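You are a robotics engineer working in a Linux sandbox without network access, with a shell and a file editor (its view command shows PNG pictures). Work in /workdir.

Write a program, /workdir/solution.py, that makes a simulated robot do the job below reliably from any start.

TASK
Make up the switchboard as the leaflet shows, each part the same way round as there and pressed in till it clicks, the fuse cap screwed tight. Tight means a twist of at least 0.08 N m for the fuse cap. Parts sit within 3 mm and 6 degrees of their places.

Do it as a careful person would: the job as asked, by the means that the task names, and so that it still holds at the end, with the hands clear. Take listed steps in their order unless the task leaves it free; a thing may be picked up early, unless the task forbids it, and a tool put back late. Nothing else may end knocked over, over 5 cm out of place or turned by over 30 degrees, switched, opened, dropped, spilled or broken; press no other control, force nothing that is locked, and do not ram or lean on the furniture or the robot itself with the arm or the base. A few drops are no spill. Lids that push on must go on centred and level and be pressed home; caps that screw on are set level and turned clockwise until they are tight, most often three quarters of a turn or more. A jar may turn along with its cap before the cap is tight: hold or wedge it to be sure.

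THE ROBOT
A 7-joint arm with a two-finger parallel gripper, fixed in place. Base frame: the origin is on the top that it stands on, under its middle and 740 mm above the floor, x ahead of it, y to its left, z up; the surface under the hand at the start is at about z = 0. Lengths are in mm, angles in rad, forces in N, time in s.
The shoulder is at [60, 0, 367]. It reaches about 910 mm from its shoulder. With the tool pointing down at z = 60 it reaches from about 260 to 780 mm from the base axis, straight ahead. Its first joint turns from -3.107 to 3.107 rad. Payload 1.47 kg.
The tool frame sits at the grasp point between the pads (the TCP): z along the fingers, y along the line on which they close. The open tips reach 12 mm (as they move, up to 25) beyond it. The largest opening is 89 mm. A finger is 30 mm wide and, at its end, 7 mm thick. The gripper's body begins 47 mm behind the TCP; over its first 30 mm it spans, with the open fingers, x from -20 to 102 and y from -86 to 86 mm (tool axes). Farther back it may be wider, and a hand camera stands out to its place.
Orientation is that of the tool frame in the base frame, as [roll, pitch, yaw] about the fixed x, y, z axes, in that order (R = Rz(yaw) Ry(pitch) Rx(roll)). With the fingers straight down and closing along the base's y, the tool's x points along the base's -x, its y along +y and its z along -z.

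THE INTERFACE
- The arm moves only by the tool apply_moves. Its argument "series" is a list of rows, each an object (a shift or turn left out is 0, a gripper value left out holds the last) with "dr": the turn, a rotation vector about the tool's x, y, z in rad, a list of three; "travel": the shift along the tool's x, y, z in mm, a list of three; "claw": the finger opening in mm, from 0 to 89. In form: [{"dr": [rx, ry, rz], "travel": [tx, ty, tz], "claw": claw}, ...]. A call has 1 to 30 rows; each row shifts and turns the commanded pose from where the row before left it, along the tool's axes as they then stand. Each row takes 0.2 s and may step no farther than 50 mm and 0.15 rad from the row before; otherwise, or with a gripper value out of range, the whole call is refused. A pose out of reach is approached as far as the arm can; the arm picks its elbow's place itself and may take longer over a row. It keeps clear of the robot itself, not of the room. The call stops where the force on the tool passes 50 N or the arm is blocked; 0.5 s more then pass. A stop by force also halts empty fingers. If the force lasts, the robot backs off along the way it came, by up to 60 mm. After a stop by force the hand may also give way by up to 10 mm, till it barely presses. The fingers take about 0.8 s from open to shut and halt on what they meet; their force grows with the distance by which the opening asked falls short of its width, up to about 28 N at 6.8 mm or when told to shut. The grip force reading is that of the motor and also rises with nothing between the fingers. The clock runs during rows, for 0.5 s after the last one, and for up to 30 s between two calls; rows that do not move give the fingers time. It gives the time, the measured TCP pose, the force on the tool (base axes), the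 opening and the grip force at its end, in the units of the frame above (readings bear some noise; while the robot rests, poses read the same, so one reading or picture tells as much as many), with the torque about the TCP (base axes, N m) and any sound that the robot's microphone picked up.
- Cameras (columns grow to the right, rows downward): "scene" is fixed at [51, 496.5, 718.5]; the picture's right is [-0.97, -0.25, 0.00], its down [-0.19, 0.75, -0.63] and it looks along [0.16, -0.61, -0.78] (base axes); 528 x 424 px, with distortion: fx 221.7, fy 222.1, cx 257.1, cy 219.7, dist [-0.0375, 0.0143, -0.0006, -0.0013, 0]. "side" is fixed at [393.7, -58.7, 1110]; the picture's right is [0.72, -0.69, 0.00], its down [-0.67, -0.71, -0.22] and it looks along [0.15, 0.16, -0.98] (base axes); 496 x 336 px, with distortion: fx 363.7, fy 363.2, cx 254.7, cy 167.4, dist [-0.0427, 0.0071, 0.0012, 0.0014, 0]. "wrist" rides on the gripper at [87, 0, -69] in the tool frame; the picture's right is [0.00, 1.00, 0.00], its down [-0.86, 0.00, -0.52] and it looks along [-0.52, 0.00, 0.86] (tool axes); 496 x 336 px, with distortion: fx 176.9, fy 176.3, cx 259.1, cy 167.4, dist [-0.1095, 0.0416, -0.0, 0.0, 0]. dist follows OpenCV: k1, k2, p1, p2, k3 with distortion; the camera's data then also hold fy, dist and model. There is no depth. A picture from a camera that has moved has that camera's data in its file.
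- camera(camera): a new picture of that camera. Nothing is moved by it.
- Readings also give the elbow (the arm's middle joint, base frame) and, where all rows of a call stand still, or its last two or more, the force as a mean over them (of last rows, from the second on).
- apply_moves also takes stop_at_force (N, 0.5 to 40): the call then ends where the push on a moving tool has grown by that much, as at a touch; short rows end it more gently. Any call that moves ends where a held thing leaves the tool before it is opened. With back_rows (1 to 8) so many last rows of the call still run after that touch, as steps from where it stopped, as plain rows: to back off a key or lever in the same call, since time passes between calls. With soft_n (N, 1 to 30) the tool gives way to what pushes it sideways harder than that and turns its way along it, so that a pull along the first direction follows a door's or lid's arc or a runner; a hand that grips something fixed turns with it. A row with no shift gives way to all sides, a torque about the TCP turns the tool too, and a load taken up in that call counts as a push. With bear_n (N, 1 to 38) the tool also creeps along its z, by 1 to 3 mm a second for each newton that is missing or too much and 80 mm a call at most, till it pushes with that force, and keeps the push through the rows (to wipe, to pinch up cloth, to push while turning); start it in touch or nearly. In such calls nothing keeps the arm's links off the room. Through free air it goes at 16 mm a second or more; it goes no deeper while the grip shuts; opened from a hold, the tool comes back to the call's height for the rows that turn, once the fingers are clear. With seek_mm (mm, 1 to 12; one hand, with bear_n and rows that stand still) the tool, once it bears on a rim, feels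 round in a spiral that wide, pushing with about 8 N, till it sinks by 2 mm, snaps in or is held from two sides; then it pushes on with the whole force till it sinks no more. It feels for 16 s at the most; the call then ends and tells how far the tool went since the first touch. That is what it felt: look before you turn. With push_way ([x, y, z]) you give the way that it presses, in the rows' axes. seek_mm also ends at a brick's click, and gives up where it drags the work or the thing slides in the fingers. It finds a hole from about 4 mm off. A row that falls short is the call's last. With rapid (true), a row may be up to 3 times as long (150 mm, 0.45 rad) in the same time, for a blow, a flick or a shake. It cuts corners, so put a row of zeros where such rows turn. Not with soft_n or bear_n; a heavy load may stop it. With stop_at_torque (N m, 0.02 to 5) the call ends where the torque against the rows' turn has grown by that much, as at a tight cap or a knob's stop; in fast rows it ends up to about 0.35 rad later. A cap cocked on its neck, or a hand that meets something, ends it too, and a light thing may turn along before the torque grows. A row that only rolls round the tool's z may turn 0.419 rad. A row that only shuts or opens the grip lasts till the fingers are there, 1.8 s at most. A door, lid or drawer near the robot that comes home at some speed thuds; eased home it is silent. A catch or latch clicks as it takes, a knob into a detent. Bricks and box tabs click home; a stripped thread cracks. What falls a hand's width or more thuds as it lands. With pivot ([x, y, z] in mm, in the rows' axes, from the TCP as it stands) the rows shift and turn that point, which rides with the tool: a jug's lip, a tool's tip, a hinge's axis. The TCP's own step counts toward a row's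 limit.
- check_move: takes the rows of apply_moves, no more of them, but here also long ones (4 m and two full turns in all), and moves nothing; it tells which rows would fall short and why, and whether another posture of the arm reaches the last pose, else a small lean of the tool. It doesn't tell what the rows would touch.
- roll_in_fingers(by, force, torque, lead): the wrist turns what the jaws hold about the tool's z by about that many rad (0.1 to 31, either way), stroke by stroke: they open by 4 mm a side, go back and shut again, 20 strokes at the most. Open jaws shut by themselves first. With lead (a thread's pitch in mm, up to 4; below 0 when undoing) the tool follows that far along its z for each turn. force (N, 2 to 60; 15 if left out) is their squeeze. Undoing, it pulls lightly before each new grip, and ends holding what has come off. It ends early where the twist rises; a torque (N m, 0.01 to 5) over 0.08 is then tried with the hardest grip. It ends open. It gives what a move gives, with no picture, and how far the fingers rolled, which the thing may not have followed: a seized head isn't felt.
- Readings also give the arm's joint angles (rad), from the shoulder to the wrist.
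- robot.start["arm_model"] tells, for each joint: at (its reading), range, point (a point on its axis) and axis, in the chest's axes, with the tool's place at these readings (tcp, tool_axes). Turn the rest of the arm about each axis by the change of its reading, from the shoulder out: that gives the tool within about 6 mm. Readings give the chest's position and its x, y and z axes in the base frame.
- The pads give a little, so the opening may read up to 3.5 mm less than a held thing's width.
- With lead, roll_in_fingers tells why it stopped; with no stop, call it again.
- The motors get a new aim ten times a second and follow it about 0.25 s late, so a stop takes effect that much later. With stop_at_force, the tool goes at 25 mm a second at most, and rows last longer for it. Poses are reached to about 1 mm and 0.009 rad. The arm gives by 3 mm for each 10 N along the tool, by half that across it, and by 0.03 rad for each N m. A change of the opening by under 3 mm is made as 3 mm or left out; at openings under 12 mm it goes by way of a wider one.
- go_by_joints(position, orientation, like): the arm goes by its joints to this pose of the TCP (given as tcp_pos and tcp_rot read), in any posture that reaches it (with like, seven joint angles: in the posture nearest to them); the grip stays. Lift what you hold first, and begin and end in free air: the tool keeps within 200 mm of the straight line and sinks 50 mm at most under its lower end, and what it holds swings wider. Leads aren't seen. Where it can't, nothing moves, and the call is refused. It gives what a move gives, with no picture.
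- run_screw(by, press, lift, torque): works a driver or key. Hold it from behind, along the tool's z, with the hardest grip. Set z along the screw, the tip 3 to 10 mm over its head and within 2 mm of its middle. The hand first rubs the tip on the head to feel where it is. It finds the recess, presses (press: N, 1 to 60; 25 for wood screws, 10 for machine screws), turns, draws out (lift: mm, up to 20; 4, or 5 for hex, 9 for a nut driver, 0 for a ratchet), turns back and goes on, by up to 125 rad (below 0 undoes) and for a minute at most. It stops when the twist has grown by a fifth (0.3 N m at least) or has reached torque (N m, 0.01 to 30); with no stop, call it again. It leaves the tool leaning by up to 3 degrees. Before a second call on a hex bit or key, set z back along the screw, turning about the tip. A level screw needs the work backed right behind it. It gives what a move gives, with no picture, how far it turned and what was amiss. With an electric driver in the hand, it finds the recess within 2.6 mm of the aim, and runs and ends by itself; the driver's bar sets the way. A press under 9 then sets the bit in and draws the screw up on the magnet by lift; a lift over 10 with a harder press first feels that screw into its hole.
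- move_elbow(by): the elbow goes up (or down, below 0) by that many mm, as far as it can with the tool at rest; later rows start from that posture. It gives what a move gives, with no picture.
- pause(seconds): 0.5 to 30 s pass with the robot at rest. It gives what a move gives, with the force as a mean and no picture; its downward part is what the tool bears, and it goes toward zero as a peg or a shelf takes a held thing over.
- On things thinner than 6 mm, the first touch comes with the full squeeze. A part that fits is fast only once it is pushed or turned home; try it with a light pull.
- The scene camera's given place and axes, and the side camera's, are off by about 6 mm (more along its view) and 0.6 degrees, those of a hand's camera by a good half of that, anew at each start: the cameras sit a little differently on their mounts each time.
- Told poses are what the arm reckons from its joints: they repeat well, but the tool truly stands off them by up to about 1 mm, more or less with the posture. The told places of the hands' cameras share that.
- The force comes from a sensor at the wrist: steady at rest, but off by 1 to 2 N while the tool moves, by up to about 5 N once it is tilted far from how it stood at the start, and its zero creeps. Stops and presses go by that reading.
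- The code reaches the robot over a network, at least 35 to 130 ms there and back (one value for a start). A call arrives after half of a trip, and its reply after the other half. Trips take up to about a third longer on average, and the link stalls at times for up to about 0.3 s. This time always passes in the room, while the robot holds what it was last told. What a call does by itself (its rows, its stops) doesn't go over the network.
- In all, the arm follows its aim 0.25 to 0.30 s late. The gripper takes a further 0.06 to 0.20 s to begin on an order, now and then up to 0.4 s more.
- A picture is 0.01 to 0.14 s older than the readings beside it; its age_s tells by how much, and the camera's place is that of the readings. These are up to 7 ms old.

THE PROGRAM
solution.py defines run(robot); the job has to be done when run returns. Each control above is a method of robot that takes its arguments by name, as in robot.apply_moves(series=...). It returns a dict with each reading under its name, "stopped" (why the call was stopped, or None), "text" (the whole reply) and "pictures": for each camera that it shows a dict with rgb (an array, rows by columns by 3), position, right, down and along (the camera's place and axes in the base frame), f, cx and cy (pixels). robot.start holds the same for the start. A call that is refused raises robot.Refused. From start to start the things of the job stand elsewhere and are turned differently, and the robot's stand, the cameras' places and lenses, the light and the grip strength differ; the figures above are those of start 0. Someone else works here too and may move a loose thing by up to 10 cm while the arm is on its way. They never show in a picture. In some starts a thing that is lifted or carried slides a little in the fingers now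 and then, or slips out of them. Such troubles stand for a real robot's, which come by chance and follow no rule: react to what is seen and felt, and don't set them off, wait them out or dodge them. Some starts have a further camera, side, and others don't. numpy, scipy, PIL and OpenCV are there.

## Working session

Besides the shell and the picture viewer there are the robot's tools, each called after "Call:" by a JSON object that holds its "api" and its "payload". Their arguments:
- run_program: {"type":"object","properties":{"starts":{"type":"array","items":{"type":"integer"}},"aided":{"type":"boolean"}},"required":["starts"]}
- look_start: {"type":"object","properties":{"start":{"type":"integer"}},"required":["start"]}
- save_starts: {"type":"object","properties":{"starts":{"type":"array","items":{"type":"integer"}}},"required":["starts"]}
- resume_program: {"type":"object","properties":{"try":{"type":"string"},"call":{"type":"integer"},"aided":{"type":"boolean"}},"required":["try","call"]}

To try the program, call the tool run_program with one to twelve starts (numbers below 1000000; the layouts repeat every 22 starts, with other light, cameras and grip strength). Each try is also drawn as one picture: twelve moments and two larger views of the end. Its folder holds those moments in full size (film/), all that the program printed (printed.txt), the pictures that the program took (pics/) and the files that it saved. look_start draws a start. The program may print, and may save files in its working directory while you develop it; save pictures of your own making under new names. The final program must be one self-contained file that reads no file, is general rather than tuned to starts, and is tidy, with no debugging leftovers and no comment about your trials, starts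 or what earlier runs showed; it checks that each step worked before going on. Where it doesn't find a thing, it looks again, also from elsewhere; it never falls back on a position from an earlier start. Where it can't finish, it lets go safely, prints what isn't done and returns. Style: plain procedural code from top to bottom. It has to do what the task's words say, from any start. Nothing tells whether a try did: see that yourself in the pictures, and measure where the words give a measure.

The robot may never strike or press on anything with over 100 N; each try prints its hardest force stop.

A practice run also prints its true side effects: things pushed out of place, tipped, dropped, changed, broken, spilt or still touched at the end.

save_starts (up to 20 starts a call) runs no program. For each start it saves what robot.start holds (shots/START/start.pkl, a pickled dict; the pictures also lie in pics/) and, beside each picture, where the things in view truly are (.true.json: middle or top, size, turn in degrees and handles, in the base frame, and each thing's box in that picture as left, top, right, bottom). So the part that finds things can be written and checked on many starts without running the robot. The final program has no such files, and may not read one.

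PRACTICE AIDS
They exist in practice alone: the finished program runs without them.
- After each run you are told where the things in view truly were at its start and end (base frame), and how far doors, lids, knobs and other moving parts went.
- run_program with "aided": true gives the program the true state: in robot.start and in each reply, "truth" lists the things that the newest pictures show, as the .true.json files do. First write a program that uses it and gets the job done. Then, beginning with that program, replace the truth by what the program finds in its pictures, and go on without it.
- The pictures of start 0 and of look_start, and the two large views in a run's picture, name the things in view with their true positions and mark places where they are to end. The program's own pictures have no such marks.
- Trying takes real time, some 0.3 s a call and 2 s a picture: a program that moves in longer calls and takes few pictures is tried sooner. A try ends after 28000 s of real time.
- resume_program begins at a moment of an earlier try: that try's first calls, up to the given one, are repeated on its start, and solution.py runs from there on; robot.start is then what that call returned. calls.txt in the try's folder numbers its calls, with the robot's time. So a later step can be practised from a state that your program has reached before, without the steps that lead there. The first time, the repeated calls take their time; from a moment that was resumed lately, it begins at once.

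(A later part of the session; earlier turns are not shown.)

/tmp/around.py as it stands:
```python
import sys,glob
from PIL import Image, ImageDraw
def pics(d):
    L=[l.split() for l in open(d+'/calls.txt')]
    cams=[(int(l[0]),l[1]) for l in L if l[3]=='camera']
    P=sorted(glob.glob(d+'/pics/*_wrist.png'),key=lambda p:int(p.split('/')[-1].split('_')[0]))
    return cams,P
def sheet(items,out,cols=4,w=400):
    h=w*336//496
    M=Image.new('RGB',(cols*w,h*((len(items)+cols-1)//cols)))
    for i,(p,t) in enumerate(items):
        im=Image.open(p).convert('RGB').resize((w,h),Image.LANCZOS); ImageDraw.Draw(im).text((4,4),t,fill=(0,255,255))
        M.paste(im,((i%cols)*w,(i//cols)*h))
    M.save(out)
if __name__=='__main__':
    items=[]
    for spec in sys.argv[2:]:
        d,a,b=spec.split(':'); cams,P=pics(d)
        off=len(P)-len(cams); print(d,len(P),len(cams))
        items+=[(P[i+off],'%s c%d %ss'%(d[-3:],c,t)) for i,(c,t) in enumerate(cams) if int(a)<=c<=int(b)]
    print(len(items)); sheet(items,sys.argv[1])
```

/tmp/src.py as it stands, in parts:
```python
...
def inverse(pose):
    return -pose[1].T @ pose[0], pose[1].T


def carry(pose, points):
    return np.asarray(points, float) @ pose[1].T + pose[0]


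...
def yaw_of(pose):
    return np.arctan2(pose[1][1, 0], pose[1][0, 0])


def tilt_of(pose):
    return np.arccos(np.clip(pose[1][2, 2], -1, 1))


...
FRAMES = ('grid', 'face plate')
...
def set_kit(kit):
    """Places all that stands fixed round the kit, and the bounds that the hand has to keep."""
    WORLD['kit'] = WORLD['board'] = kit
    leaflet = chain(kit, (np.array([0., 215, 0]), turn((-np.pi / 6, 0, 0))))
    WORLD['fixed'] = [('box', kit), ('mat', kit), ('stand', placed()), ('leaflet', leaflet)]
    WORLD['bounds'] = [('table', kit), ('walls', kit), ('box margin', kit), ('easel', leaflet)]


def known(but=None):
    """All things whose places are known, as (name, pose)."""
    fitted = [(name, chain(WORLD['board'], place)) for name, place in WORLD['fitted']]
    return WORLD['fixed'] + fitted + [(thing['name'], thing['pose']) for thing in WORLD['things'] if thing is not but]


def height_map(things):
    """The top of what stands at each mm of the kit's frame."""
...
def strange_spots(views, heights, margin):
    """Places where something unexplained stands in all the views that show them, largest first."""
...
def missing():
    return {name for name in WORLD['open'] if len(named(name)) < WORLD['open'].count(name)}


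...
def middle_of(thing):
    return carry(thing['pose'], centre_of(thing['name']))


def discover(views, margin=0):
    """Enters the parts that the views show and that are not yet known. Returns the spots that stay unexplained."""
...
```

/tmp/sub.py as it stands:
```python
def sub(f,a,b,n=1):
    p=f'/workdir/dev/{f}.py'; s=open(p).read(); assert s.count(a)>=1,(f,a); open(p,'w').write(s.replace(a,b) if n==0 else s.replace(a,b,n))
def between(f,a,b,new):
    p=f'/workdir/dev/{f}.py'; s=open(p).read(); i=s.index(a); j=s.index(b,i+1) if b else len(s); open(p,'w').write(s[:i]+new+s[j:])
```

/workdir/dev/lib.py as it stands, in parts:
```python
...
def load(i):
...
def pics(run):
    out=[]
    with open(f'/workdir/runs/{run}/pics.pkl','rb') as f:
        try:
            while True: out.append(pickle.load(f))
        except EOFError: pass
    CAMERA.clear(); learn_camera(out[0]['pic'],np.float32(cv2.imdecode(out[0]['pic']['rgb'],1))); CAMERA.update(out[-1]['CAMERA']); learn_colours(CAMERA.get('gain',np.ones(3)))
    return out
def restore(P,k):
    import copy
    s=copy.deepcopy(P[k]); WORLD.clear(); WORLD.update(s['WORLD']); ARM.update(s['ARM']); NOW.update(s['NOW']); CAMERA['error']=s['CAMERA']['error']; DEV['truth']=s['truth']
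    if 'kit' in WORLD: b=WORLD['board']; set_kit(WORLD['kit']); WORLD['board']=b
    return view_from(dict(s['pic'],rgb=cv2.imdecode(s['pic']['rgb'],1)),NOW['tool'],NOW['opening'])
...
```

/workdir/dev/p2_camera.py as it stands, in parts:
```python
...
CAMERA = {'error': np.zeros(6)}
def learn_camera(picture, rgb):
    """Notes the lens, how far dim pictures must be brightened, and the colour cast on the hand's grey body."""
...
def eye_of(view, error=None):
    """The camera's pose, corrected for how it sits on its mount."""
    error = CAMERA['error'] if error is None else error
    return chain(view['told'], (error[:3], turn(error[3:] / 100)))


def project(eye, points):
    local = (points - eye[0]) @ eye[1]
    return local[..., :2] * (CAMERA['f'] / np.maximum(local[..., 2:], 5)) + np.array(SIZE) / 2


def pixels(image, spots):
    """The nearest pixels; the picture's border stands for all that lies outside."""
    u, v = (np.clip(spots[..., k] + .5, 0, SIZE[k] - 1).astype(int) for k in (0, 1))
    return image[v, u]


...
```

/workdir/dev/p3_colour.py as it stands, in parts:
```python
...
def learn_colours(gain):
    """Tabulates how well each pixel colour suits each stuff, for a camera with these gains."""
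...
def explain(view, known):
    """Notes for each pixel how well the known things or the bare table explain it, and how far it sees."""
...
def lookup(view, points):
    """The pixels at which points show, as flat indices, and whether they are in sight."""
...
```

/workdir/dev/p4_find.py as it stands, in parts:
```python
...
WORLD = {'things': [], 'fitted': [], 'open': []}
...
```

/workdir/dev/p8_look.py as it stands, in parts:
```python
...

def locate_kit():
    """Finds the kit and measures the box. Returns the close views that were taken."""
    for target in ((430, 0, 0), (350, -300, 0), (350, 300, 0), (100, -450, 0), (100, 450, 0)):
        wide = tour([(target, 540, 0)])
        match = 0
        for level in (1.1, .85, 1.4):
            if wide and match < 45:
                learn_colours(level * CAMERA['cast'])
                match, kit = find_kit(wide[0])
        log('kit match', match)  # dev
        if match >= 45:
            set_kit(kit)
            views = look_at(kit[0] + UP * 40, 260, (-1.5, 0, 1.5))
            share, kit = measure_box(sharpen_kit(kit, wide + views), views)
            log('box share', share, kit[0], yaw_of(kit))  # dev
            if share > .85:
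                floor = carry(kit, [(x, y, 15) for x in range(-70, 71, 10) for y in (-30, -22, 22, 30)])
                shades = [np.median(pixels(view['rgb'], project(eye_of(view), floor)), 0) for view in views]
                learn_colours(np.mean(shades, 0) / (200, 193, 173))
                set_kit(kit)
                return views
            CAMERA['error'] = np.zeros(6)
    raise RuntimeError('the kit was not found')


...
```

View /tmp/a.png

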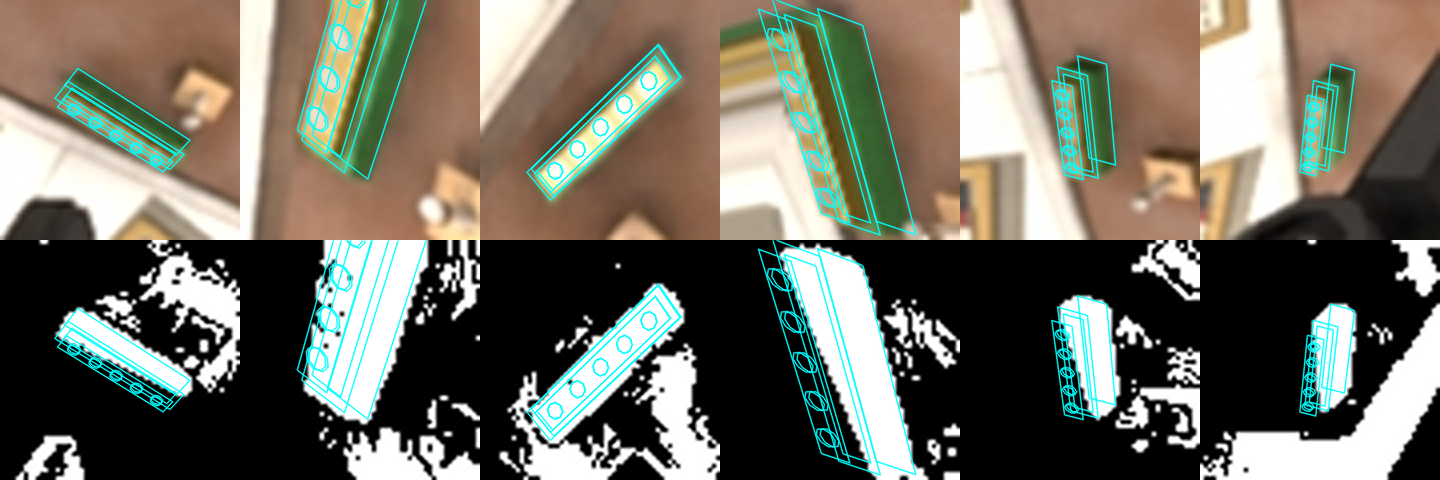

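```bash
cd /workdir/dev; sed -n '/^def learn_camera/,/^def view_from/p' p2_camera.py; sed -n '/^def blur/,$p' p3_colour.py; sed -n '/^def find_kit/,/^def set_kit/p' p4_find.py; grep -n "'mat'" p1_models.py; cat > c23.py <<'E'
from lib import *
out={}
for run in sorted(glob.glob('/workdir/runs/03[4569]_*')+glob.glob('/workdir/runs/041_*')):
    if not os.path.exists(run+'/pics.pkl'): continue
    P=[]
    with open(run+'/pics.pkl','rb') as f:
        try:
            for _ in range(14): P.append(pickle.load(f))
        except EOFError: pass
    CAMERA.clear(); learn_camera(P[0]['pic'],np.float32(cv2.imdecode(P[0]['pic']['rgb'],1))); CAMERA.update(P[-1]['CAMERA'])
    views=[restore(P,j) for j in range(1,4)]; restore(P,len(P)-1); kit=WORLD['kit']
    floor = carry(kit, [(x, y, 15) for x in range(-70, 71, 10) for y in (-30, -22, 22, 30)])
    fl=np.mean([np.median(pixels(v['rgb'], project(eye_of(v), floor)), 0) for v in views],0)
    mat = np.float32(carry(kit, [(x, y, 12) for x in range(-120, 121, 10) for y in range(110,181,10)]))
    for v in views: explain(v,WORLD['fixed']) if 'suits' in CAMERA else (learn_colours(CAMERA['gain']),explain(v,WORLD['fixed']))
    S=np.vstack([pixels(v['rgb'], project(eye_of(v), mat))[lookup(v,mat)[1]] for v in views]); m=np.median(S,0)
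    print(run[-12:],fl.round(),m.round(),(m/fl*(200,193,173)).round(),'cast',CAMERA['cast'].round(2),'boost %.2f black %.0f'%(CAMERA['boost'],CAMERA['black']),flush=True)
E
python3 c23.py
```

```text
def learn_camera(picture, rgb):
    """Notes the lens, how far dim pictures must be brightened, and the colour cast on the hand's grey body."""
    lens = np.array([[picture['f'], 0, picture['cx']], [0, picture['fy'], picture['cy']], [0, 0, 1]])
    ideal = np.array([[picture['f'], 0, SIZE[0] / 2], [0, picture['f'], SIZE[1] / 2], [0, 0, 1]])
    distortion = np.array(picture['dist'], float)
    shadows, middle = np.percentile(rgb.mean(2), (5, 50)).tolist()
    boost = max(1., 75 / (middle - shadows))
    black = max(0., 24 - shadows * boost)
    cast = (np.median(rgb[305:330, 200:320].reshape(-1, 3), 0) * boost + black) / (138, 133, 123)
    CAMERA.update(f=picture['f'], boost=boost, black=black, cast=cast / cast.mean(),
                  map=cv2.initUndistortRectifyMap(lens, distortion, None, ideal, SIZE, cv2.CV_32FC1))


def view_from(picture, tool, opening):
def blur(image, width):
    return cv2.GaussianBlur(image, (0, 0), width).reshape(image.shape)


def compare(view, name, pose):
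    """Draws a part, each face in the shade that suits the view best.

    Returns the picture's fine detail there, what the drawing leaves of it, and how the drawing changes with the pose.
    """
    eye, fine = eye_of(view), 3
    spots = project(eye, carry(pose, corners_in(name)))
    left, top, right, bottom = window = np.r_[spots.min(0) - 5, spots.max(0) + 6].clip(0, SIZE * 2).astype(int)
    if min(right - left, bottom - top) < 8:
        return np.zeros(0), np.zeros(0), np.zeros((6, 0))
    near, faces, stuffs, _ = trace(eye, [(name, pose)], window, fine)
    picture, (v, u) = view['rgb'][top:bottom, left:right], np.mgrid[top:bottom, left:right]
    cells = np.arange(u.size).reshape(u.shape).repeat(fine, 0).repeat(fine, 1)
    cover = np.bincount((cells * len(stuffs) + faces).ravel(), minlength=u.size * len(stuffs))
    cover = blur(np.float32(cover / fine ** 2).reshape(*u.shape, -1), .62)
    depth = 1 / np.maximum(cv2.dilate(near, np.ones((13, 13)))[1::fine, 1::fine], 1e-4)
    bare = np.float32(cover[..., :1] > .97)
    behind = blur(picture * bare, 1.2) / (blur(bare, 1.2) + 1e-9)
    used = (bare[..., 0] == 0) & (depth < view['range'][top:bottom, left:right].clip(0, 2000))
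    shares, rest = cover[used][:, 1:], (picture - cover[..., :1] * behind)[used]
    nominal = np.array([np.mean(shades[:3], 0) for _, shades in SHADES])[stuffs[1:]] * CAMERA['gain']
    shades = np.linalg.solve(shares.T @ shares + .2 * np.eye(len(nominal)), shares.T @ rest + .2 * nominal)
    drawing = np.float32(cover[..., :1] * behind + cover[..., 1:] @ shades)
    x, y = (u - SIZE[0] / 2) / CAMERA['f'], (v - SIZE[1] / 2) / CAMERA['f']
    arm = np.dstack([x, y, 1 + 0 * x]) * depth[..., None] @ eye[1].T + eye[0] - carry(pose, centre_of(name))
    arm *= used[..., None]
    slope_v, slope_u = (np.gradient(drawing, axis=k) - cover[..., :1] * np.gradient(behind, axis=k) for k in (0, 1))
    pull = np.stack([slope_u, slope_v, -slope_u * x[..., None] - slope_v * y[..., None]], -1) @ eye[1].T
    pull *= (-CAMERA['f'] / depth)[..., None, None]
    slopes = np.concatenate([pull, np.cross(arm[:, :, None], pull) / 20], -1).reshape(*u.shape, 18)
    stack, mask = np.float32(np.dstack([picture, picture - drawing, slopes])), np.float32(used[..., None])
    detail = (stack - blur(stack * mask, 2.5) / (blur(mask, 2.5) + 1e-9))[used]
    return detail[:, :3].ravel(), detail[:, 3:6].ravel(), detail[:, 6:].reshape(-1, 6).T


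def align(views, name, pose, play, axes=np.eye(3), rounds=7):
    """Moves a part till its drawing matches the views. Returns the pose and the share of detail that it explains.

    play tells how far it may shift and turn (in 0.05 rad) along and about the axes.
    """
    frame_of = np.kron(np.eye(2), axes)
    springs, moved, centre = frame_of @ np.diag(1 / np.square(play)) @ frame_of.T, np.zeros(6), centre_of(name)
    for _ in range(rounds):
        compared = [compare(view, name, pose) for view in views]
        detail, miss, slopes = (np.concatenate(parts, -1) for parts in zip(*compared))
        if len(miss) < 90:
            return pose, 0.
        scale = 4 + 2 * np.median(abs(miss))
        weighted = slopes / (scale ** 2 + miss ** 2 / 4) / 10
        step = np.linalg.solve(weighted @ slopes.T + springs, weighted @ miss - springs @ moved)
        step *= min(1.2, 1.5 / abs(step).max())
        rotation = turn(step[3:] / 20) @ pose[1]
        pose, moved = (carry(pose, centre) + step[:3] - rotation @ centre, rotation), moved + step
        if abs(step).max() < .04:
            break
    return pose, 1 - (abs(miss) ** 1.5).sum() / (abs(detail) ** 1.5).sum()
def find_kit(view):
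    """The kit's likeliest pose in a wide view, with how well it matches."""
    view.update(code=colour_codes(view), range=view['free'] * 1500.)
    view['usual'] = CAMERA['suits'].max(0)[view['code']] - 1.2
    patches = [('cream', 0, 0, 57, 100, 60), ('grey', -255, 127, 32, 100, 8), ('gold', 255, 127, 32, 100, 8),
               *[(stuff, x, y, 32, 100, 4) for stuff, x in (('grey', -255), ('gold', 255)) for y in (62, 192)],
               ('mat', 0, 150, 12, 110, 35), ('mat', -270, -50, 12, 100, 50), ('mat', 270, -50, 12, 100, 50),
               ('wood', 0, -170, 0, 300, 35)]
    model = np.array([(x + a * (2 * u - 1), y + b * (2 * v - 1), z, 0, 0, 1, 1, STUFF[stuff])
                      for stuff, x, y, z, a, b in patches for u in spread(7, 1) for v in spread(b, 20)], np.float32)

    def score(states):
        return likeness(model, states * (1, 1, 0), spins(states[:, 2]), [view])

    spots = np.mgrid[-300:900:22, -800:800:22, 57:58].reshape(3, -1).T.astype(np.float32)
    index, seen = lookup(view, spots)
    pale = cv2.blur(np.float32(CAMERA['suits'][STUFF['cream'], view['code']] > view['usual']), (11, 11))
    spots = spots[seen & (pale.take(index) > .6) & (np.hypot(spots[:, 0], spots[:, 1]) < 850)]
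    states = np.array([(x, y, yaw) for x, y, _ in spots for yaw in np.arange(0, 2 * np.pi, .11)]).reshape(-1, 3)
    if not len(states):
        return 0, None
    scores = np.concatenate([score(batch) for batch in np.array_split(states, 1 + len(states) // 2000)])
    match, state = max((climb(score, states[k], (12, 12, .06), 6) for k in np.argsort(-scores)[:8]),
                       key=lambda found: found[0])
    return match, placed(*state[:2], 0, state[2])


def sharpen_kit(kit, views):
    """Moves the kit's pose till the box, the grid and the plate cover their pixels."""
    rows = [surface('box', 10)] + [surface(name, 7) + np.r_[home[0], np.zeros(5)] for name, home in HOMES.items()]
    model = np.vstack([part[part[:, 5] > -.5] for part in rows]).astype(np.float32)
    for view in views:
        explain(view, [])
    _, state = climb(lambda states: likeness(model, states * (1, 1, 0), spins(states[:, 2]), views),
                     (*kit[0][:2], yaw_of(kit)), (18, 18, .05), 8, 64)
    return placed(*state[:2], 0, state[2])


def set_kit(kit):
22:    'mat': ([(48, 34, 26), (80, 58, 45), (120, 90, 74)], [(26, 18, 13), (48, 34, 26)]),
95:    'mat': [block('mat', 390, 160, 0, 12, (0, 45)), block('wood', 9.5, 9.5, 12, 26, (0, 150)),
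/034_start88 [192. 192. 180.] [82. 63. 52.] [86. 63. 50.] cast [0.97 1.   1.03] boost 1.00 black 0
/034_start89 [199. 184. 163.] [92. 64. 47.] [93. 67. 50.] cast [1.03 0.99 0.97] boost 1.00 black 0
035_start122 [217. 212. 195.] [94. 70. 55.] [86. 63. 49.] cast [0.97 0.98 1.04] boost 1.00 black 0
035_start128 [223. 208. 176.] [106.  75.  54.] [95. 70. 53.] cast [1.05 1.01 0.95] boost 1.00 black 0
/035_start90 [193. 187. 167.] [83. 60. 44.] [85. 61. 46.] cast [1.01 1.   0.99] boost 1.22 black 0
/035_start91 [227. 205. 174.] [100.  69.  50.] [89. 65. 50.] cast [1.04 0.99 0.97] boost 1.00 black 0
/035_start92 [230. 214. 183.] [107.  76.  55.] [93. 68. 52.] cast [1.04 1.   0.95] boost 1.00 black 0
/035_start93 [179. 175. 160.] [83. 62. 48.] [93. 68. 52.] cast [0.99 1.   1.02] boost 1.03 black 0
/035_start94 [185. 182. 169.] [84. 64. 51.] [91. 68. 53.] cast [0.97 0.99 1.03] boost 1.00 black 0
/035_start95 [228. 208. 187.] [100.  69.  52.] [88. 64. 48.] cast [1.03 0.98 0.99] boost 1.00 black 0
/035_start96 [180. 166. 143.] [77. 53. 38.] [85. 61. 46.] cast [1.05 0.99 0.96] boost 1.00 black 0
/035_start97 [204. 188. 166.] [95. 67. 51.] [94. 69. 53.] cast [1.03 0.99 0.98] boost 1.00 black 1
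/035_start98 [230. 212. 186.] [104.  73.  54.] [91. 66. 51.] cast [1.04 0.99 0.98] boost 1.00 black 0
/035_start99 [176. 179. 166.] [77. 60. 47.] [88. 64. 49.] cast [0.95 1.   1.05] boost 1.06 black 0
036_start123 [210. 194. 179.] [92. 64. 50.] [88. 64. 49.] cast [1.01 0.97 1.01] boost 1.00 black 0
036_start124 [187. 182. 172.] [83. 60. 48.] [88. 64. 48.] cast [0.97 0.98 1.05] boost 1.00 black 0
036_start125 [199. 182. 159.] [96. 66. 49.] [96. 70. 53.] cast [1.05 0.99 0.96] boost 1.00 black 0
036_start126 [197. 184. 159.] [83. 59. 43.] [84. 62. 47.] cast [1.06 1.   0.94] boost 1.00 black 0
036_start127 [195. 184. 165.] [86. 61. 46.] [88. 64. 48.] cast [1.04 0.99 0.98] boost 1.10 black 1
036_start129 [208. 200. 183.] [97. 71. 56.] [94. 68. 52.] cast [0.99 0.99 1.02] boost 1.00 black 0
036_start130 [202. 187. 166.] [91. 64. 49.] [91. 66. 51.] cast [1.02 0.99 0.99] boost 1.15 black 2
036_start131 [200. 183. 153.] [82. 58. 42.] [82. 61. 47.] cast [1.06 1.   0.94] boost 1.13 black 4
036_start132 [189. 175. 148.] [85. 60. 42.] [90. 66. 49.] cast [1.06 1.   0.94] boost 1.00 black 0
036_start133 [185. 175. 155.] [84. 60. 44.] [91. 66. 50.] cast [1.04 0.99 0.97] boost 1.00 black 0
036_start135 [208. 191. 168.] [94. 66. 50.] [90. 67. 52.] cast [1.02 0.99 0.99] boost 1.00 black 0
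036_start144 [218. 209. 180.] [94. 68. 50.] [86. 63. 48.] cast [1.01 1.   0.99] boost 1.00 black 0
039_start136 [199. 175. 148.] [84. 54. 38.] [84. 60. 44.] cast [1.09 0.98 0.93] boost 1.00 black 0
039_start137 [216. 211. 193.] [94. 70. 55.] [87. 64. 50.] cast [0.98 0.99 1.03] boost 1.00 black 0
039_start138 [193. 183. 165.] [86. 61. 47.] [89. 65. 49.] cast [1.01 0.99 0.99] boost 1.00 black 0
039_start139 [193. 186. 169.] [89. 65. 50.] [92. 68. 51.] cast [0.99 0.99 1.02] boost 1.00 black 0
039_start140 [188. 182. 159.] [84. 62. 46.] [89. 66. 50.] cast [1.03 1.   0.97] boost 1.00 black 0
039_start141 [191. 174. 153.] [88. 60. 44.] [92. 67. 50.] cast [1.04 0.99 0.97] boost 1.07 black 0
039_start142 [190. 175. 157.] [83. 59. 45.] [88. 65. 50.] cast [1.03 0.98 0.99] boost 1.04 black 1
039_start143 [231. 210. 183.] [108.  74.  55.] [93. 68. 52.] cast [1.03 0.99 0.98] boost 1.00 black 0
039_start145 [198. 185. 169.] [88. 62. 49.] [88. 65. 51.] cast [1.01 0.98 1.  ] boost 1.00 black 0
039_start146 [206. 187. 164.] [101.  68.  50.] [98. 70. 53.] cast [1.05 0.99 0.96] boost 1.00 black 0
039_start147 [184. 194. 188.] [87. 70. 58.] [94. 69. 54.] cast [0.91 1.   1.09] boost 1.00 black 0
039_start148 [199. 186. 165.] [84. 60. 46.] [85. 62. 48.] cast [1.05 0.99 0.96] boost 1.06 black 1
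041_start156 [212. 195. 168.] [100.  69.  51.] [95. 68. 53.] cast [1.05 1.   0.95] boost 1.00 black 0
041_start158 [205. 193. 176.] [88. 63. 49.] [86. 63. 48.] cast [1.01 0.99 1.01] boost 1.00 black 0
041_start159 [191. 182. 158.] [85. 62. 46.] [89. 66. 51.] cast [1.02 1.   0.98] boost 1.00 black 0
041_start160 [176. 164. 150.] [76. 53. 41.] [86. 62. 47.] cast [1.01 0.98 1.01] boost 1.00 black 0
041_start161 [228. 217. 190.] [110.  79.  59.] [97. 71. 54.] cast [1.02 1.   0.98] boost 1.00 black 0
041_start162 [201. 194. 183.] [91. 67. 54.] [91. 66. 52.] cast [0.99 0.98 1.03] boost 1.00 black 0
041_start165 [222. 208. 183.] [104.  74.  55.] [94. 69. 52.] cast [1.01 1.   0.99] boost 1.00 black 0
041_start167 [202. 182. 159.] [90. 61. 45.] [89. 65. 49.] cast [1.06 0.98 0.96] boost 1.00 black 0
041_start168 [214. 200. 176.] [101.  71.  52.] [94. 68. 51.] cast [1.03 0.99 0.98] boost 1.00 black 0
041_start169 [255. 255. 251.] [151. 111.  88.] [118.  84.  61.] cast [0.98 0.99 1.03] boost 1.00 black 0
041_start170 [199. 189. 176.] [84. 61. 49.] [85. 62. 49.] cast [1.   0.98 1.02] boost 1.00 black 0
041_start171 [203. 190. 161.] [96. 67. 48.] [94. 68. 52.] cast [1.04 1.01 0.95] boost 1.00 black 0
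```

```bash
cd /workdir; ls shots | wc -l; ls shots | sort -n | tr '\n' ' '; ls shots/$(ls shots | head -1) shots/$(ls shots | head -1)/pics
```

```text
60
0 1 2 3 4 5 6 7 8 9 10 11 12 13 14 15 16 17 18 19 20 21 22 23 24 25 26 27 28 29 30 31 32 33 34 35 36 37 38 39 100 101 102 103 104 105 106 107 108 109 110 111 112 113 114 115 116 117 118 119 shots/0:
pics
start.pkl

shots/0/pics:
000_scene.json
000_scene.png
000_scene.true.json
000_side.json
000_side.png
000_side.true.json
000_wrist.json
000_wrist.png
000_wrist.true.json
```

Call:
{"api": "save_starts", "payload": {"starts": [200,201,202,203,204,205,206,207,208,209,210,211,212,213,214,215,216,217,218,219]}}

```text
shots/200: start.pkl, pics/000_scene.true.json, pics/000_wrist.true.json, pics/000_side.true.json
shots/201: start.pkl, pics/000_scene.true.json, pics/000_wrist.true.json, pics/000_side.true.json
shots/202: start.pkl, pics/000_scene.true.json, pics/000_wrist.true.json, pics/000_side.true.json
shots/203: start.pkl, pics/000_scene.true.json, pics/000_wrist.true.json, pics/000_side.true.json
shots/204: start.pkl, pics/000_scene.true.json, pics/000_wrist.true.json, pics/000_side.true.json
shots/205: start.pkl, pics/000_scene.true.json, pics/000_wrist.true.json, pics/000_side.true.json
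shots/206: start.pkl, pics/000_scene.true.json, pics/000_wrist.true.json, pics/000_side.true.json
shots/207: start.pkl, pics/000_scene.true.json, pics/000_wrist.true.json, pics/000_side.true.json
shots/208: start.pkl, pics/000_scene.true.json, pics/000_wrist.true.json, pics/000_side.true.json
shots/209: start.pkl, pics/000_scene.true.json, pics/000_wrist.true.json, pics/000_side.true.json
shots/210: start.pkl, pics/000_scene.true.json, pics/000_wrist.true.json, pics/000_side.true.json
shots/211: start.pkl, pics/000_scene.true.json, pics/000_wrist.true.json, pics/000_side.true.json
shots/212: start.pkl, pics/000_scene.true.json, pics/000_wrist.true.json, pics/000_side.true.json
shots/213: start.pkl, pics/000_scene.true.json, pics/000_wrist.true.json, pics/000_side.true.json
shots/214: start.pkl, pics/000_scene.true.json, pics/000_wrist.true.json, pics/000_side.true.json
shots/215: start.pkl, pics/000_scene.true.json, pics/000_wrist.true.json, pics/000_side.true.json
shots/216: start.pkl, pics/000_scene.true.json, pics/000_wrist.true.json, pics/000_side.true.json
shots/217: start.pkl, pics/000_scene.true.json, pics/000_wrist.true.json, pics/000_side.true.json
shots/218: start.pkl, pics/000_scene.true.json, pics/000_wrist.true.json, pics/000_side.true.json
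shots/219: start.pkl, pics/000_scene.true.json, pics/000_wrist.true.json, pics/000_side.true.json
```

Call:
{"api": "save_starts", "payload": {"starts": [220,221,222,223,224,225,226,227,228,229,230,231,232,233,234,235,236,237,238,239]}}

```text
shots/220: start.pkl, pics/000_scene.true.json, pics/000_wrist.true.json, pics/000_side.true.json
shots/221: start.pkl, pics/000_scene.true.json, pics/000_wrist.true.json, pics/000_side.true.json
shots/222: start.pkl, pics/000_scene.true.json, pics/000_wrist.true.json, pics/000_side.true.json
shots/223: start.pkl, pics/000_scene.true.json, pics/000_wrist.true.json, pics/000_side.true.json
shots/224: start.pkl, pics/000_scene.true.json, pics/000_wrist.true.json, pics/000_side.true.json
shots/225: start.pkl, pics/000_scene.true.json, pics/000_wrist.true.json, pics/000_side.true.json
shots/226: start.pkl, pics/000_scene.true.json, pics/000_wrist.true.json, pics/000_side.true.json
shots/227: start.pkl, pics/000_scene.true.json, pics/000_wrist.true.json, pics/000_side.true.json
shots/228: start.pkl, pics/000_scene.true.json, pics/000_wrist.true.json, pics/000_side.true.json
shots/229: start.pkl, pics/000_scene.true.json, pics/000_wrist.true.json, pics/000_side.true.json
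shots/230: start.pkl, pics/000_scene.true.json, pics/000_wrist.true.json, pics/000_side.true.json
shots/231: start.pkl, pics/000_scene.true.json, pics/000_wrist.true.json, pics/000_side.true.json
shots/232: start.pkl, pics/000_scene.true.json, pics/000_wrist.true.json, pics/000_side.true.json
shots/233: start.pkl, pics/000_scene.true.json, pics/000_wrist.true.json, pics/000_side.true.json
shots/234: start.pkl, pics/000_scene.true.json, pics/000_wrist.true.json, pics/000_side.true.json
shots/235: start.pkl, pics/000_scene.true.json, pics/000_wrist.true.json, pics/000_side.true.json
shots/236: start.pkl, pics/000_scene.true.json, pics/000_wrist.true.json, pics/000_side.true.json
shots/237: start.pkl, pics/000_scene.true.json, pics/000_wrist.true.json, pics/000_side.true.json
shots/238: start.pkl, pics/000_scene.true.json, pics/000_wrist.true.json, pics/000_side.true.json
shots/239: start.pkl, pics/000_scene.true.json, pics/000_wrist.true.json, pics/000_side.true.json
```

Call:
{"api": "save_starts", "payload": {"starts": [240,241,242,243,244,245,246,247,248,249,250,251,252,253,254,255,256,257,258,259]}}

```text
shots/240: start.pkl, pics/000_scene.true.json, pics/000_wrist.true.json, pics/000_side.true.json
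shots/241: start.pkl, pics/000_scene.true.json, pics/000_wrist.true.json, pics/000_side.true.json
shots/242: start.pkl, pics/000_scene.true.json, pics/000_wrist.true.json, pics/000_side.true.json
shots/243: start.pkl, pics/000_scene.true.json, pics/000_wrist.true.json, pics/000_side.true.json
shots/244: start.pkl, pics/000_scene.true.json, pics/000_wrist.true.json, pics/000_side.true.json
shots/245: start.pkl, pics/000_scene.true.json, pics/000_wrist.true.json, pics/000_side.true.json
shots/246: start.pkl, pics/000_scene.true.json, pics/000_wrist.true.json, pics/000_side.true.json
shots/247: start.pkl, pics/000_scene.true.json, pics/000_wrist.true.json, pics/000_side.true.json
shots/248: start.pkl, pics/000_scene.true.json, pics/000_wrist.true.json, pics/000_side.true.json
shots/249: start.pkl, pics/000_scene.true.json, pics/000_wrist.true.json, pics/000_side.true.json
shots/250: start.pkl, pics/000_scene.true.json, pics/000_wrist.true.json, pics/000_side.true.json
shots/251: start.pkl, pics/000_scene.true.json, pics/000_wrist.true.json, pics/000_side.true.json
shots/252: start.pkl, pics/000_scene.true.json, pics/000_wrist.true.json, pics/000_side.true.json
shots/253: start.pkl, pics/000_scene.true.json, pics/000_wrist.true.json, pics/000_side.true.json
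shots/254: start.pkl, pics/000_scene.true.json, pics/000_wrist.true.json, pics/000_side.true.json
shots/255: start.pkl, pics/000_scene.true.json, pics/000_wrist.true.json, pics/000_side.true.json
shots/256: start.pkl, pics/000_scene.true.json, pics/000_wrist.true.json, pics/000_side.true.json
shots/257: start.pkl, pics/000_scene.true.json, pics/000_wrist.true.json, pics/000_side.true.json
shots/258: start.pkl, pics/000_scene.true.json, pics/000_wrist.true.json, pics/000_side.true.json
shots/259: start.pkl, pics/000_scene.true.json, pics/000_wrist.true.json, pics/000_side.true.json
```

Call:
{"api": "save_starts", "payload": {"starts": [260,261,262,263,264,265,266,267,268,269,270,271,272,273,274,275,276,277,278,279]}}

```text
shots/260: start.pkl, pics/000_scene.true.json, pics/000_wrist.true.json, pics/000_side.true.json
shots/261: start.pkl, pics/000_scene.true.json, pics/000_wrist.true.json, pics/000_side.true.json
shots/262: start.pkl, pics/000_scene.true.json, pics/000_wrist.true.json, pics/000_side.true.json
shots/263: start.pkl, pics/000_scene.true.json, pics/000_wrist.true.json, pics/000_side.true.json
shots/264: start.pkl, pics/000_scene.true.json, pics/000_wrist.true.json, pics/000_side.true.json
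shots/265: start.pkl, pics/000_scene.true.json, pics/000_wrist.true.json, pics/000_side.true.json
shots/266: start.pkl, pics/000_scene.true.json, pics/000_wrist.true.json, pics/000_side.true.json
shots/267: start.pkl, pics/000_scene.true.json, pics/000_wrist.true.json, pics/000_side.true.json
shots/268: start.pkl, pics/000_scene.true.json, pics/000_wrist.true.json, pics/000_side.true.json
shots/269: start.pkl, pics/000_scene.true.json, pics/000_wrist.true.json, pics/000_side.true.json
shots/270: start.pkl, pics/000_scene.true.json, pics/000_wrist.true.json, pics/000_side.true.json
shots/271: start.pkl, pics/000_scene.true.json, pics/000_wrist.true.json, pics/000_side.true.json
shots/272: start.pkl, pics/000_scene.true.json, pics/000_wrist.true.json, pics/000_side.true.json
shots/273: start.pkl, pics/000_scene.true.json, pics/000_wrist.true.json, pics/000_side.true.json
shots/274: start.pkl, pics/000_scene.true.json, pics/000_wrist.true.json, pics/000_side.true.json
shots/275: start.pkl, pics/000_scene.true.json, pics/000_wrist.true.json, pics/000_side.true.json
shots/276: start.pkl, pics/000_scene.true.json, pics/000_wrist.true.json, pics/000_side.true.json
shots/277: start.pkl, pics/000_scene.true.json, pics/000_wrist.true.json, pics/000_side.true.json
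shots/278: start.pkl, pics/000_scene.true.json, pics/000_wrist.true.json, pics/000_side.true.json
shots/279: start.pkl, pics/000_scene.true.json, pics/000_wrist.true.json, pics/000_side.true.json
```

Call:
{"api": "save_starts", "payload": {"starts": [280,281,282,283,284,285,286,287,288,289,290,291,292,293,294,295,296,297,298,299]}}

```text
shots/280: start.pkl, pics/000_scene.true.json, pics/000_wrist.true.json, pics/000_side.true.json
shots/281: start.pkl, pics/000_scene.true.json, pics/000_wrist.true.json, pics/000_side.true.json
shots/282: start.pkl, pics/000_scene.true.json, pics/000_wrist.true.json, pics/000_side.true.json
shots/283: start.pkl, pics/000_scene.true.json, pics/000_wrist.true.json, pics/000_side.true.json
shots/284: start.pkl, pics/000_scene.true.json, pics/000_wrist.true.json, pics/000_side.true.json
shots/285: start.pkl, pics/000_scene.true.json, pics/000_wrist.true.json, pics/000_side.true.json
shots/286: start.pkl, pics/000_scene.true.json, pics/000_wrist.true.json, pics/000_side.true.json
shots/287: start.pkl, pics/000_scene.true.json, pics/000_wrist.true.json, pics/000_side.true.json
shots/288: start.pkl, pics/000_scene.true.json, pics/000_wrist.true.json, pics/000_side.true.json
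shots/289: start.pkl, pics/000_scene.true.json, pics/000_wrist.true.json, pics/000_side.true.json
shots/290: start.pkl, pics/000_scene.true.json, pics/000_wrist.true.json, pics/000_side.true.json
shots/291: start.pkl, pics/000_scene.true.json, pics/000_wrist.true.json, pics/000_side.true.json
shots/292: start.pkl, pics/000_scene.true.json, pics/000_wrist.true.json, pics/000_side.true.json
shots/293: start.pkl, pics/000_scene.true.json, pics/000_wrist.true.json, pics/000_side.true.json
shots/294: start.pkl, pics/000_scene.true.json, pics/000_wrist.true.json, pics/000_side.true.json
shots/295: start.pkl, pics/000_scene.true.json, pics/000_wrist.true.json, pics/000_side.true.json
shots/296: start.pkl, pics/000_scene.true.json, pics/000_wrist.true.json, pics/000_side.true.json
shots/297: start.pkl, pics/000_scene.true.json, pics/000_wrist.true.json, pics/000_side.true.json
shots/298: start.pkl, pics/000_scene.true.json, pics/000_wrist.true.json, pics/000_side.true.json
shots/299: start.pkl, pics/000_scene.true.json, pics/000_wrist.true.json, pics/000_side.true.json
```

```bash
cd /workdir; cat > /tmp/stats.py <<'E'
import glob,cv2,numpy as np
R=[]
fs=[(p.split('/')[1],p) for p in glob.glob('shots/*/pics/000_wrist.png')]+[('r'+p.split('/')[1].split('start')[1],p) for p in glob.glob('runs/0[34][014569]_*/pics/000_wrist.png')]
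seen=set()
for n,p in fs:
    if n in seen: continue
    seen.add(n)
    im=cv2.imread(p)[...,::-1].astype(np.float32); g=im.mean(2); body=im[305:330,200:320]
    b=np.median(body.reshape(-1,3),0); noise=np.std(g[305:330,200:320]-cv2.GaussianBlur(g,(0,0),1.5)[305:330,200:320])
    sharp=np.percentile(abs(cv2.Laplacian(cv2.GaussianBlur(g,(0,0),.5),cv2.CV_32F)),99)/np.percentile(abs(cv2.Laplacian(cv2.GaussianBlur(g,(0,0),2),cv2.CV_32F)),99)
    R.append((n,b.mean(),np.median(g),np.percentile(g,5),(g>250).mean()*100,b[0]/b[2],noise,sharp))
print(len(R))
for k,t in enumerate(['body','median','p5','clip%','r/b','noise','sharp'],1):
    S=sorted(R,key=lambda r:r[k]); print(t,'med %.2f |'%S[len(S)//2][k],' '.join('%s:%.2f'%(r[0],r[k]) for r in S[:7]),'...',' '.join('%s:%.2f'%(r[0],r[k]) for r in S[-9:]))
E
python3 /tmp/stats.py
```

```text
233
body med 135.00 | 36:40.67 r73:88.33 r69:89.00 r90:98.33 r148:99.00 12:100.00 r133:100.33 ... 117:183.67 r98:184.00 r153:184.33 5:185.33 220:186.33 30:187.33 262:192.00 118:192.67 r169:224.00
median med 106.00 | 36:36.00 276:69.67 267:72.67 r99:72.67 r73:73.67 11:77.67 r90:78.33 ... 104:131.33 282:131.67 265:132.33 r92:132.33 204:136.33 298:137.00 254:140.67 34:151.00 r169:175.33
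p5 med 28.67 | 36:4.00 r73:16.33 r69:17.00 276:17.33 11:19.00 r157:19.67 112:20.00 ... 20:36.33 34:36.33 249:37.00 277:38.67 5:39.33 295:39.33 r68:39.67 282:40.67 r169:54.33
clip% med 0.00 | 3:0.00 256:0.00 251:0.00 274:0.00 245:0.00 108:0.00 212:0.00 ... 239:0.71 102:0.75 225:0.76 r161:0.77 243:0.87 298:0.89 253:0.90 34:4.46 r169:26.68
r/b med 1.15 | r147:0.91 105:0.92 236:0.93 297:0.95 r99:0.95 26:0.96 271:0.97 ... 282:1.31 222:1.32 7:1.32 294:1.32 221:1.33 r153:1.33 100:1.33 36:1.38 12:1.41
noise med 2.27 | 213:0.51 r130:0.52 234:0.52 31:0.53 280:0.55 r156:0.56 2:0.60 ... 11:8.64 r152:8.64 209:9.11 255:9.23 253:11.88 282:12.53 25:15.06 r148:15.96 211:16.27
sharp med 5.23 | 245:3.24 227:3.34 r132:3.36 250:3.38 224:3.49 31:3.50 2:3.52 ... 233:8.15 11:8.16 105:8.20 255:8.26 209:8.28 229:8.44 0:8.47 117:8.58 r77:8.80
```

```bash
cd /workdir; ls -d runs/*start36 runs/*start34 runs/*start73 2>/dev/null; python3 - <<'E'
import sys; sys.path.insert(0,'/tmp')
from around import *
it=[('shots/%d/pics/000_wrist.png'%s,str(s)) for s in (36,34,254,298,211,282,276)]+[('runs/041_start169/pics/000_wrist.png','169')]
sheet(it,'/tmp/a.png',4,400)
E
cd dev; grep -n "shades = \[np.median" -B3 -A4 p8_look.py; grep -n "^def pixels" -A8 p2_camera.py
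```

```text
runs/019_start34
runs/022_start34
runs/022_start36
runs/024_start34
runs/024_start36
runs/030_start73
34-            log('box share', share, kit[0], yaw_of(kit))  # dev
35-            if share > .85:
36-                floor = carry(kit, [(x, y, 15) for x in range(-70, 71, 10) for y in (-30, -22, 22, 30)])
37:                shades = [np.median(pixels(view['rgb'], project(eye_of(view), floor)), 0) for view in views]
38-                learn_colours(np.mean(shades, 0) / (200, 193, 173))
39-                set_kit(kit)
40-                return views
41-            CAMERA['error'] = np.zeros(6)
47:def pixels(image, spots):
48-    """The nearest pixels; the picture's border stands for all that lies outside."""
49-    u, v = (np.clip(spots[..., k] + .5, 0, SIZE[k] - 1).astype(int) for k in (0, 1))
50-    return image[v, u]
51-
52-
53-def trace(eye, things, window=(0, 0, *SIZE), fine=1):
54-    """Draws (name, pose) pairs into a window of the picture.
55-
```

View /tmp/a.png

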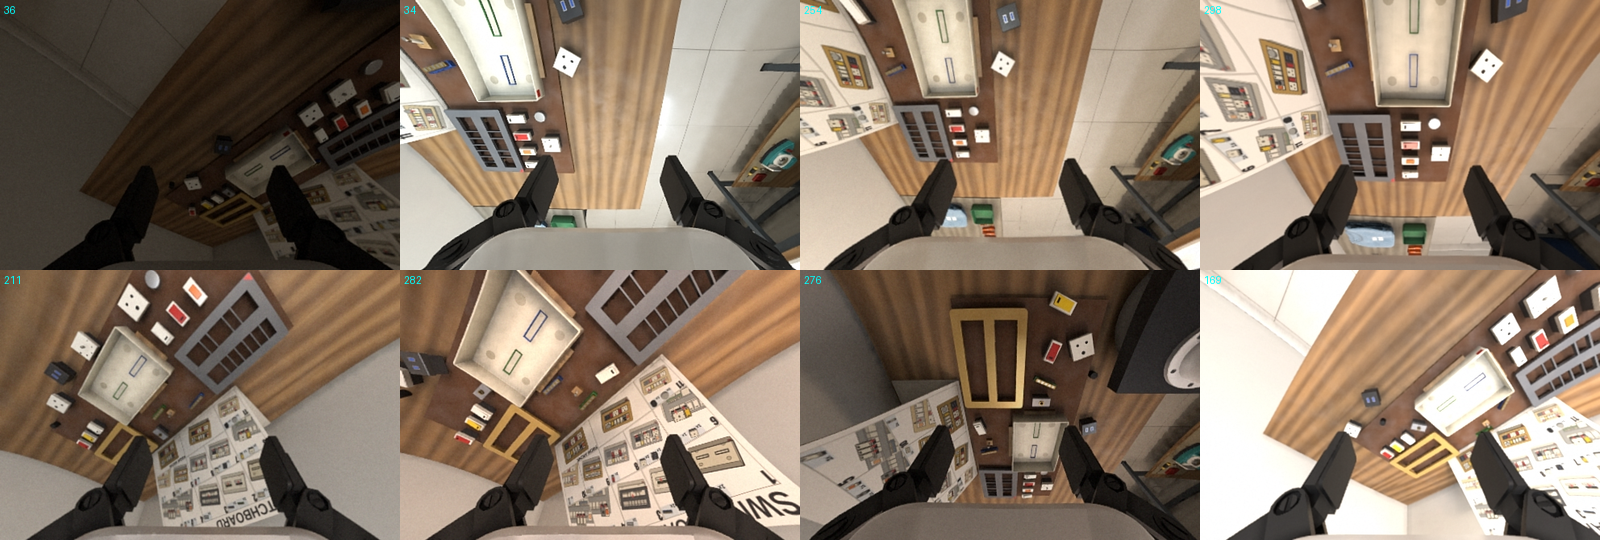

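```bash
cd /workdir/dev; python3 - <<'E'
exec(open('/tmp/sub.py').read())
between('p8_look',"                floor = carry(kit, [(x, y, 15)","                return views","                set_kit(kit)\n                measure_light(views)\n")
sub('p8_look','def locate_kit():','''def measure_light(views):
    """Learns the camera's gains from the box's floor; from the mat if the floor shows too bright to tell."""
    floor = carry(WORLD['kit'], [(x, y, 15) for x in range(-70, 71, 10) for y in (-30, -22, 22, 30)])
    mat = carry(WORLD['kit'], [(x, y, 12) for x in range(-120, 121, 10) for y in range(110, 181, 10)])
    pale, dark = np.mean([np.median(pixels(view['rgb'], project(eye_of(view), floor)), 0) for view in views], 0), []
    for view in views:
        explain(view, known())
        dark.extend(pixels(view['rgb'], project(eye_of(view), mat))[lookup(view, mat)[1]])
    learn_colours(pale / (200, 193, 173) if pale.max() < 245 else np.median(dark, 0) / (90, 66, 50))


def locate_kit():''')
E
sed -n '/^def measure_light/,/^def locate_frame/p' p8_look.py; grep -n "^WORLD" p*.py
cat > c24.py <<'E'
from lib import *
P=pics('041_start169')
views=[restore(P,j) for j in range(1,12)]; restore(P,22); old=WORLD['things']; WORLD['things']=[]
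measure_light(views[:3]); print(CAMERA['gain'])
WORLD['things']=[t for t in old if t['name'] in (*FRAMES,'fuse')]
for v in views: explain(v,known())
H=height_map(known()); spots=strange_spots(views,H,0); print(len(spots),[carry(inverse(WORLD['kit']),s).round().astype(int).tolist() for s in spots])
t=time.time(); left=discover(views); print(len(left),time.time()-t,missing())
for t in WORLD['things']: print(t['name'],middle_of(t).round(),round(np.degrees(yaw_of(t['pose']))),round(np.degrees(tilt_of(t['pose']))),{k:round(float(v[0]),2) for k,v in t['options'].items()})
E
python3 c24.py
```

```text
def measure_light(views):
    """Learns the camera's gains from the box's floor; from the mat if the floor shows too bright to tell."""
    floor = carry(WORLD['kit'], [(x, y, 15) for x in range(-70, 71, 10) for y in (-30, -22, 22, 30)])
    mat = carry(WORLD['kit'], [(x, y, 12) for x in range(-120, 121, 10) for y in range(110, 181, 10)])
    pale, dark = np.mean([np.median(pixels(view['rgb'], project(eye_of(view), floor)), 0) for view in views], 0), []
    for view in views:
        explain(view, known())
        dark.extend(pixels(view['rgb'], project(eye_of(view), mat))[lookup(view, mat)[1]])
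    learn_colours(pale / (200, 193, 173) if pale.max() < 245 else np.median(dark, 0) / (90, 66, 50))


def locate_kit():
    """Finds the kit and measures the box. Returns the close views that were taken."""
    for target in ((430, 0, 0), (350, -300, 0), (350, 300, 0), (100, -450, 0), (100, 450, 0)):
        wide = tour([(target, 540, 0)])
        match = 0
        for level in (1.1, .85, 1.4):
            if wide and match < 45:
                learn_colours(level * CAMERA['cast'])
                match, kit = find_kit(wide[0])
        log('kit match', match)  # dev
        if match >= 45:
            set_kit(kit)
            views = look_at(kit[0] + UP * 40, 260, (-1.5, 0, 1.5))
            share, kit = measure_box(sharpen_kit(kit, wide + views), views)
            log('box share', share, kit[0], yaw_of(kit))  # dev
            if share > .85:
                set_kit(kit)
                measure_light(views)
                return views
            CAMERA['error'] = np.zeros(6)
    raise RuntimeError('the kit was not found')


def locate_frame(thing, views):
p4_find.py:5:WORLD = {'things': [], 'fitted': [], 'open': []}
[1.67781474 1.67511379 1.76005768]
40 [[-175, -77, 19], [-248, -77, 19], [189, -173, 7], [334, -149, 7], [-419, 112, 7], [-167, 6, 19], [-216, 4, 19], [154, -6, 19], [274, 7, 19], [218, 4, 19], [-268, 5, 19], [-465, 118, 7], [-320, 5, 19], [-453, 207, 7], [322, 6, 19], [-412, 207, 7], [-321, -75, 19], [-422, 163, 7], [463, 121, 7], [-430, 34, 7], [235, -92, 19], [-94, 109, 19], [-70, 126, 19], [435, 123, 7], [-388, 208, 9], [-482, 35, 7], [-482, 174, 7], [-458, 172, 7], [17, 184, 19], [-50, 0, 22], [-461, 34, 7], [46, 182, 19], [-325, -26, 19], [356, 190, 39], [-443, 69, 7], [-481, 69, 7], [-25, 0, 22], [-485, 205, 7], [61, -1, 22], [-357, 63, 39]]
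22 30.4828040599823 set()
grid [407. 145.  26.] -45 0 {'grid': 9.0}
face plate [ 767. -215.   28.] -45 0 {'face plate': 9.0}
fuse [603. -19.  28.] -45 0 {'fuse': 9.0}
socket [325. -56.  28.] -45 0 {'socket': 1.75, 'charger': 1.51, 'fan regulator': 1.59}
fan regulator [272.  -2.  28.] 135 0 {'fan regulator': 1.63, 'socket': 1.59, 'charger': 1.41}
charger [ 511. -381.   16.] -171 0 {'charger': 1.74}
socket [ 631. -462.   16.] -120 0 {'socket': 1.75, 'charger': 1.37, 'fan regulator': 1.46}
light switch [384.  -5.  28.] -45 0 {'light switch': 1.7, 'bell push': 1.61, 'fuse holder': 1.43, 'lamp': 1.64, 'power switch': 1.61}
power switch [347.  33.  28.] -45 0 {'power switch': 1.65}
fuse holder [ 603. -242.   28.] 166 0 {'fuse holder': 1.81}
bell push [ 692. -313.   28.] -45 0 {'bell push': 1.62}
light switch [ 655. -275.   28.] -45 0 {'light switch': 1.77, 'knob': 1.29, 'bell push': 1.65, 'fuse holder': 1.48, 'lamp': 1.67, 'power switch': 1.65}
lamp [310.  70.  28.] 135 0 {'lamp': 1.57, 'bell push': 1.34}
light switch [272. 107.  28.] -45 0 {'light switch': 1.62, 'lamp': 1.53, 'bell push': 1.5, 'power switch': 1.49, 'fuse holder': 1.27}
power switch [ 730. -350.   27.] -45 0 {'power switch': 1.53}
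knob [220.  50.  19.] 62 0 {'knob': 1.83}
fuse cap [ 599. -356.   21.] 30 0 {'fuse cap': 1.71}
neutral bar [521.  18.  21.] 171 0 {'neutral bar': 1.48}
earth bar [644. -11.  21.] 127 0 {'earth bar': 1.51}
```

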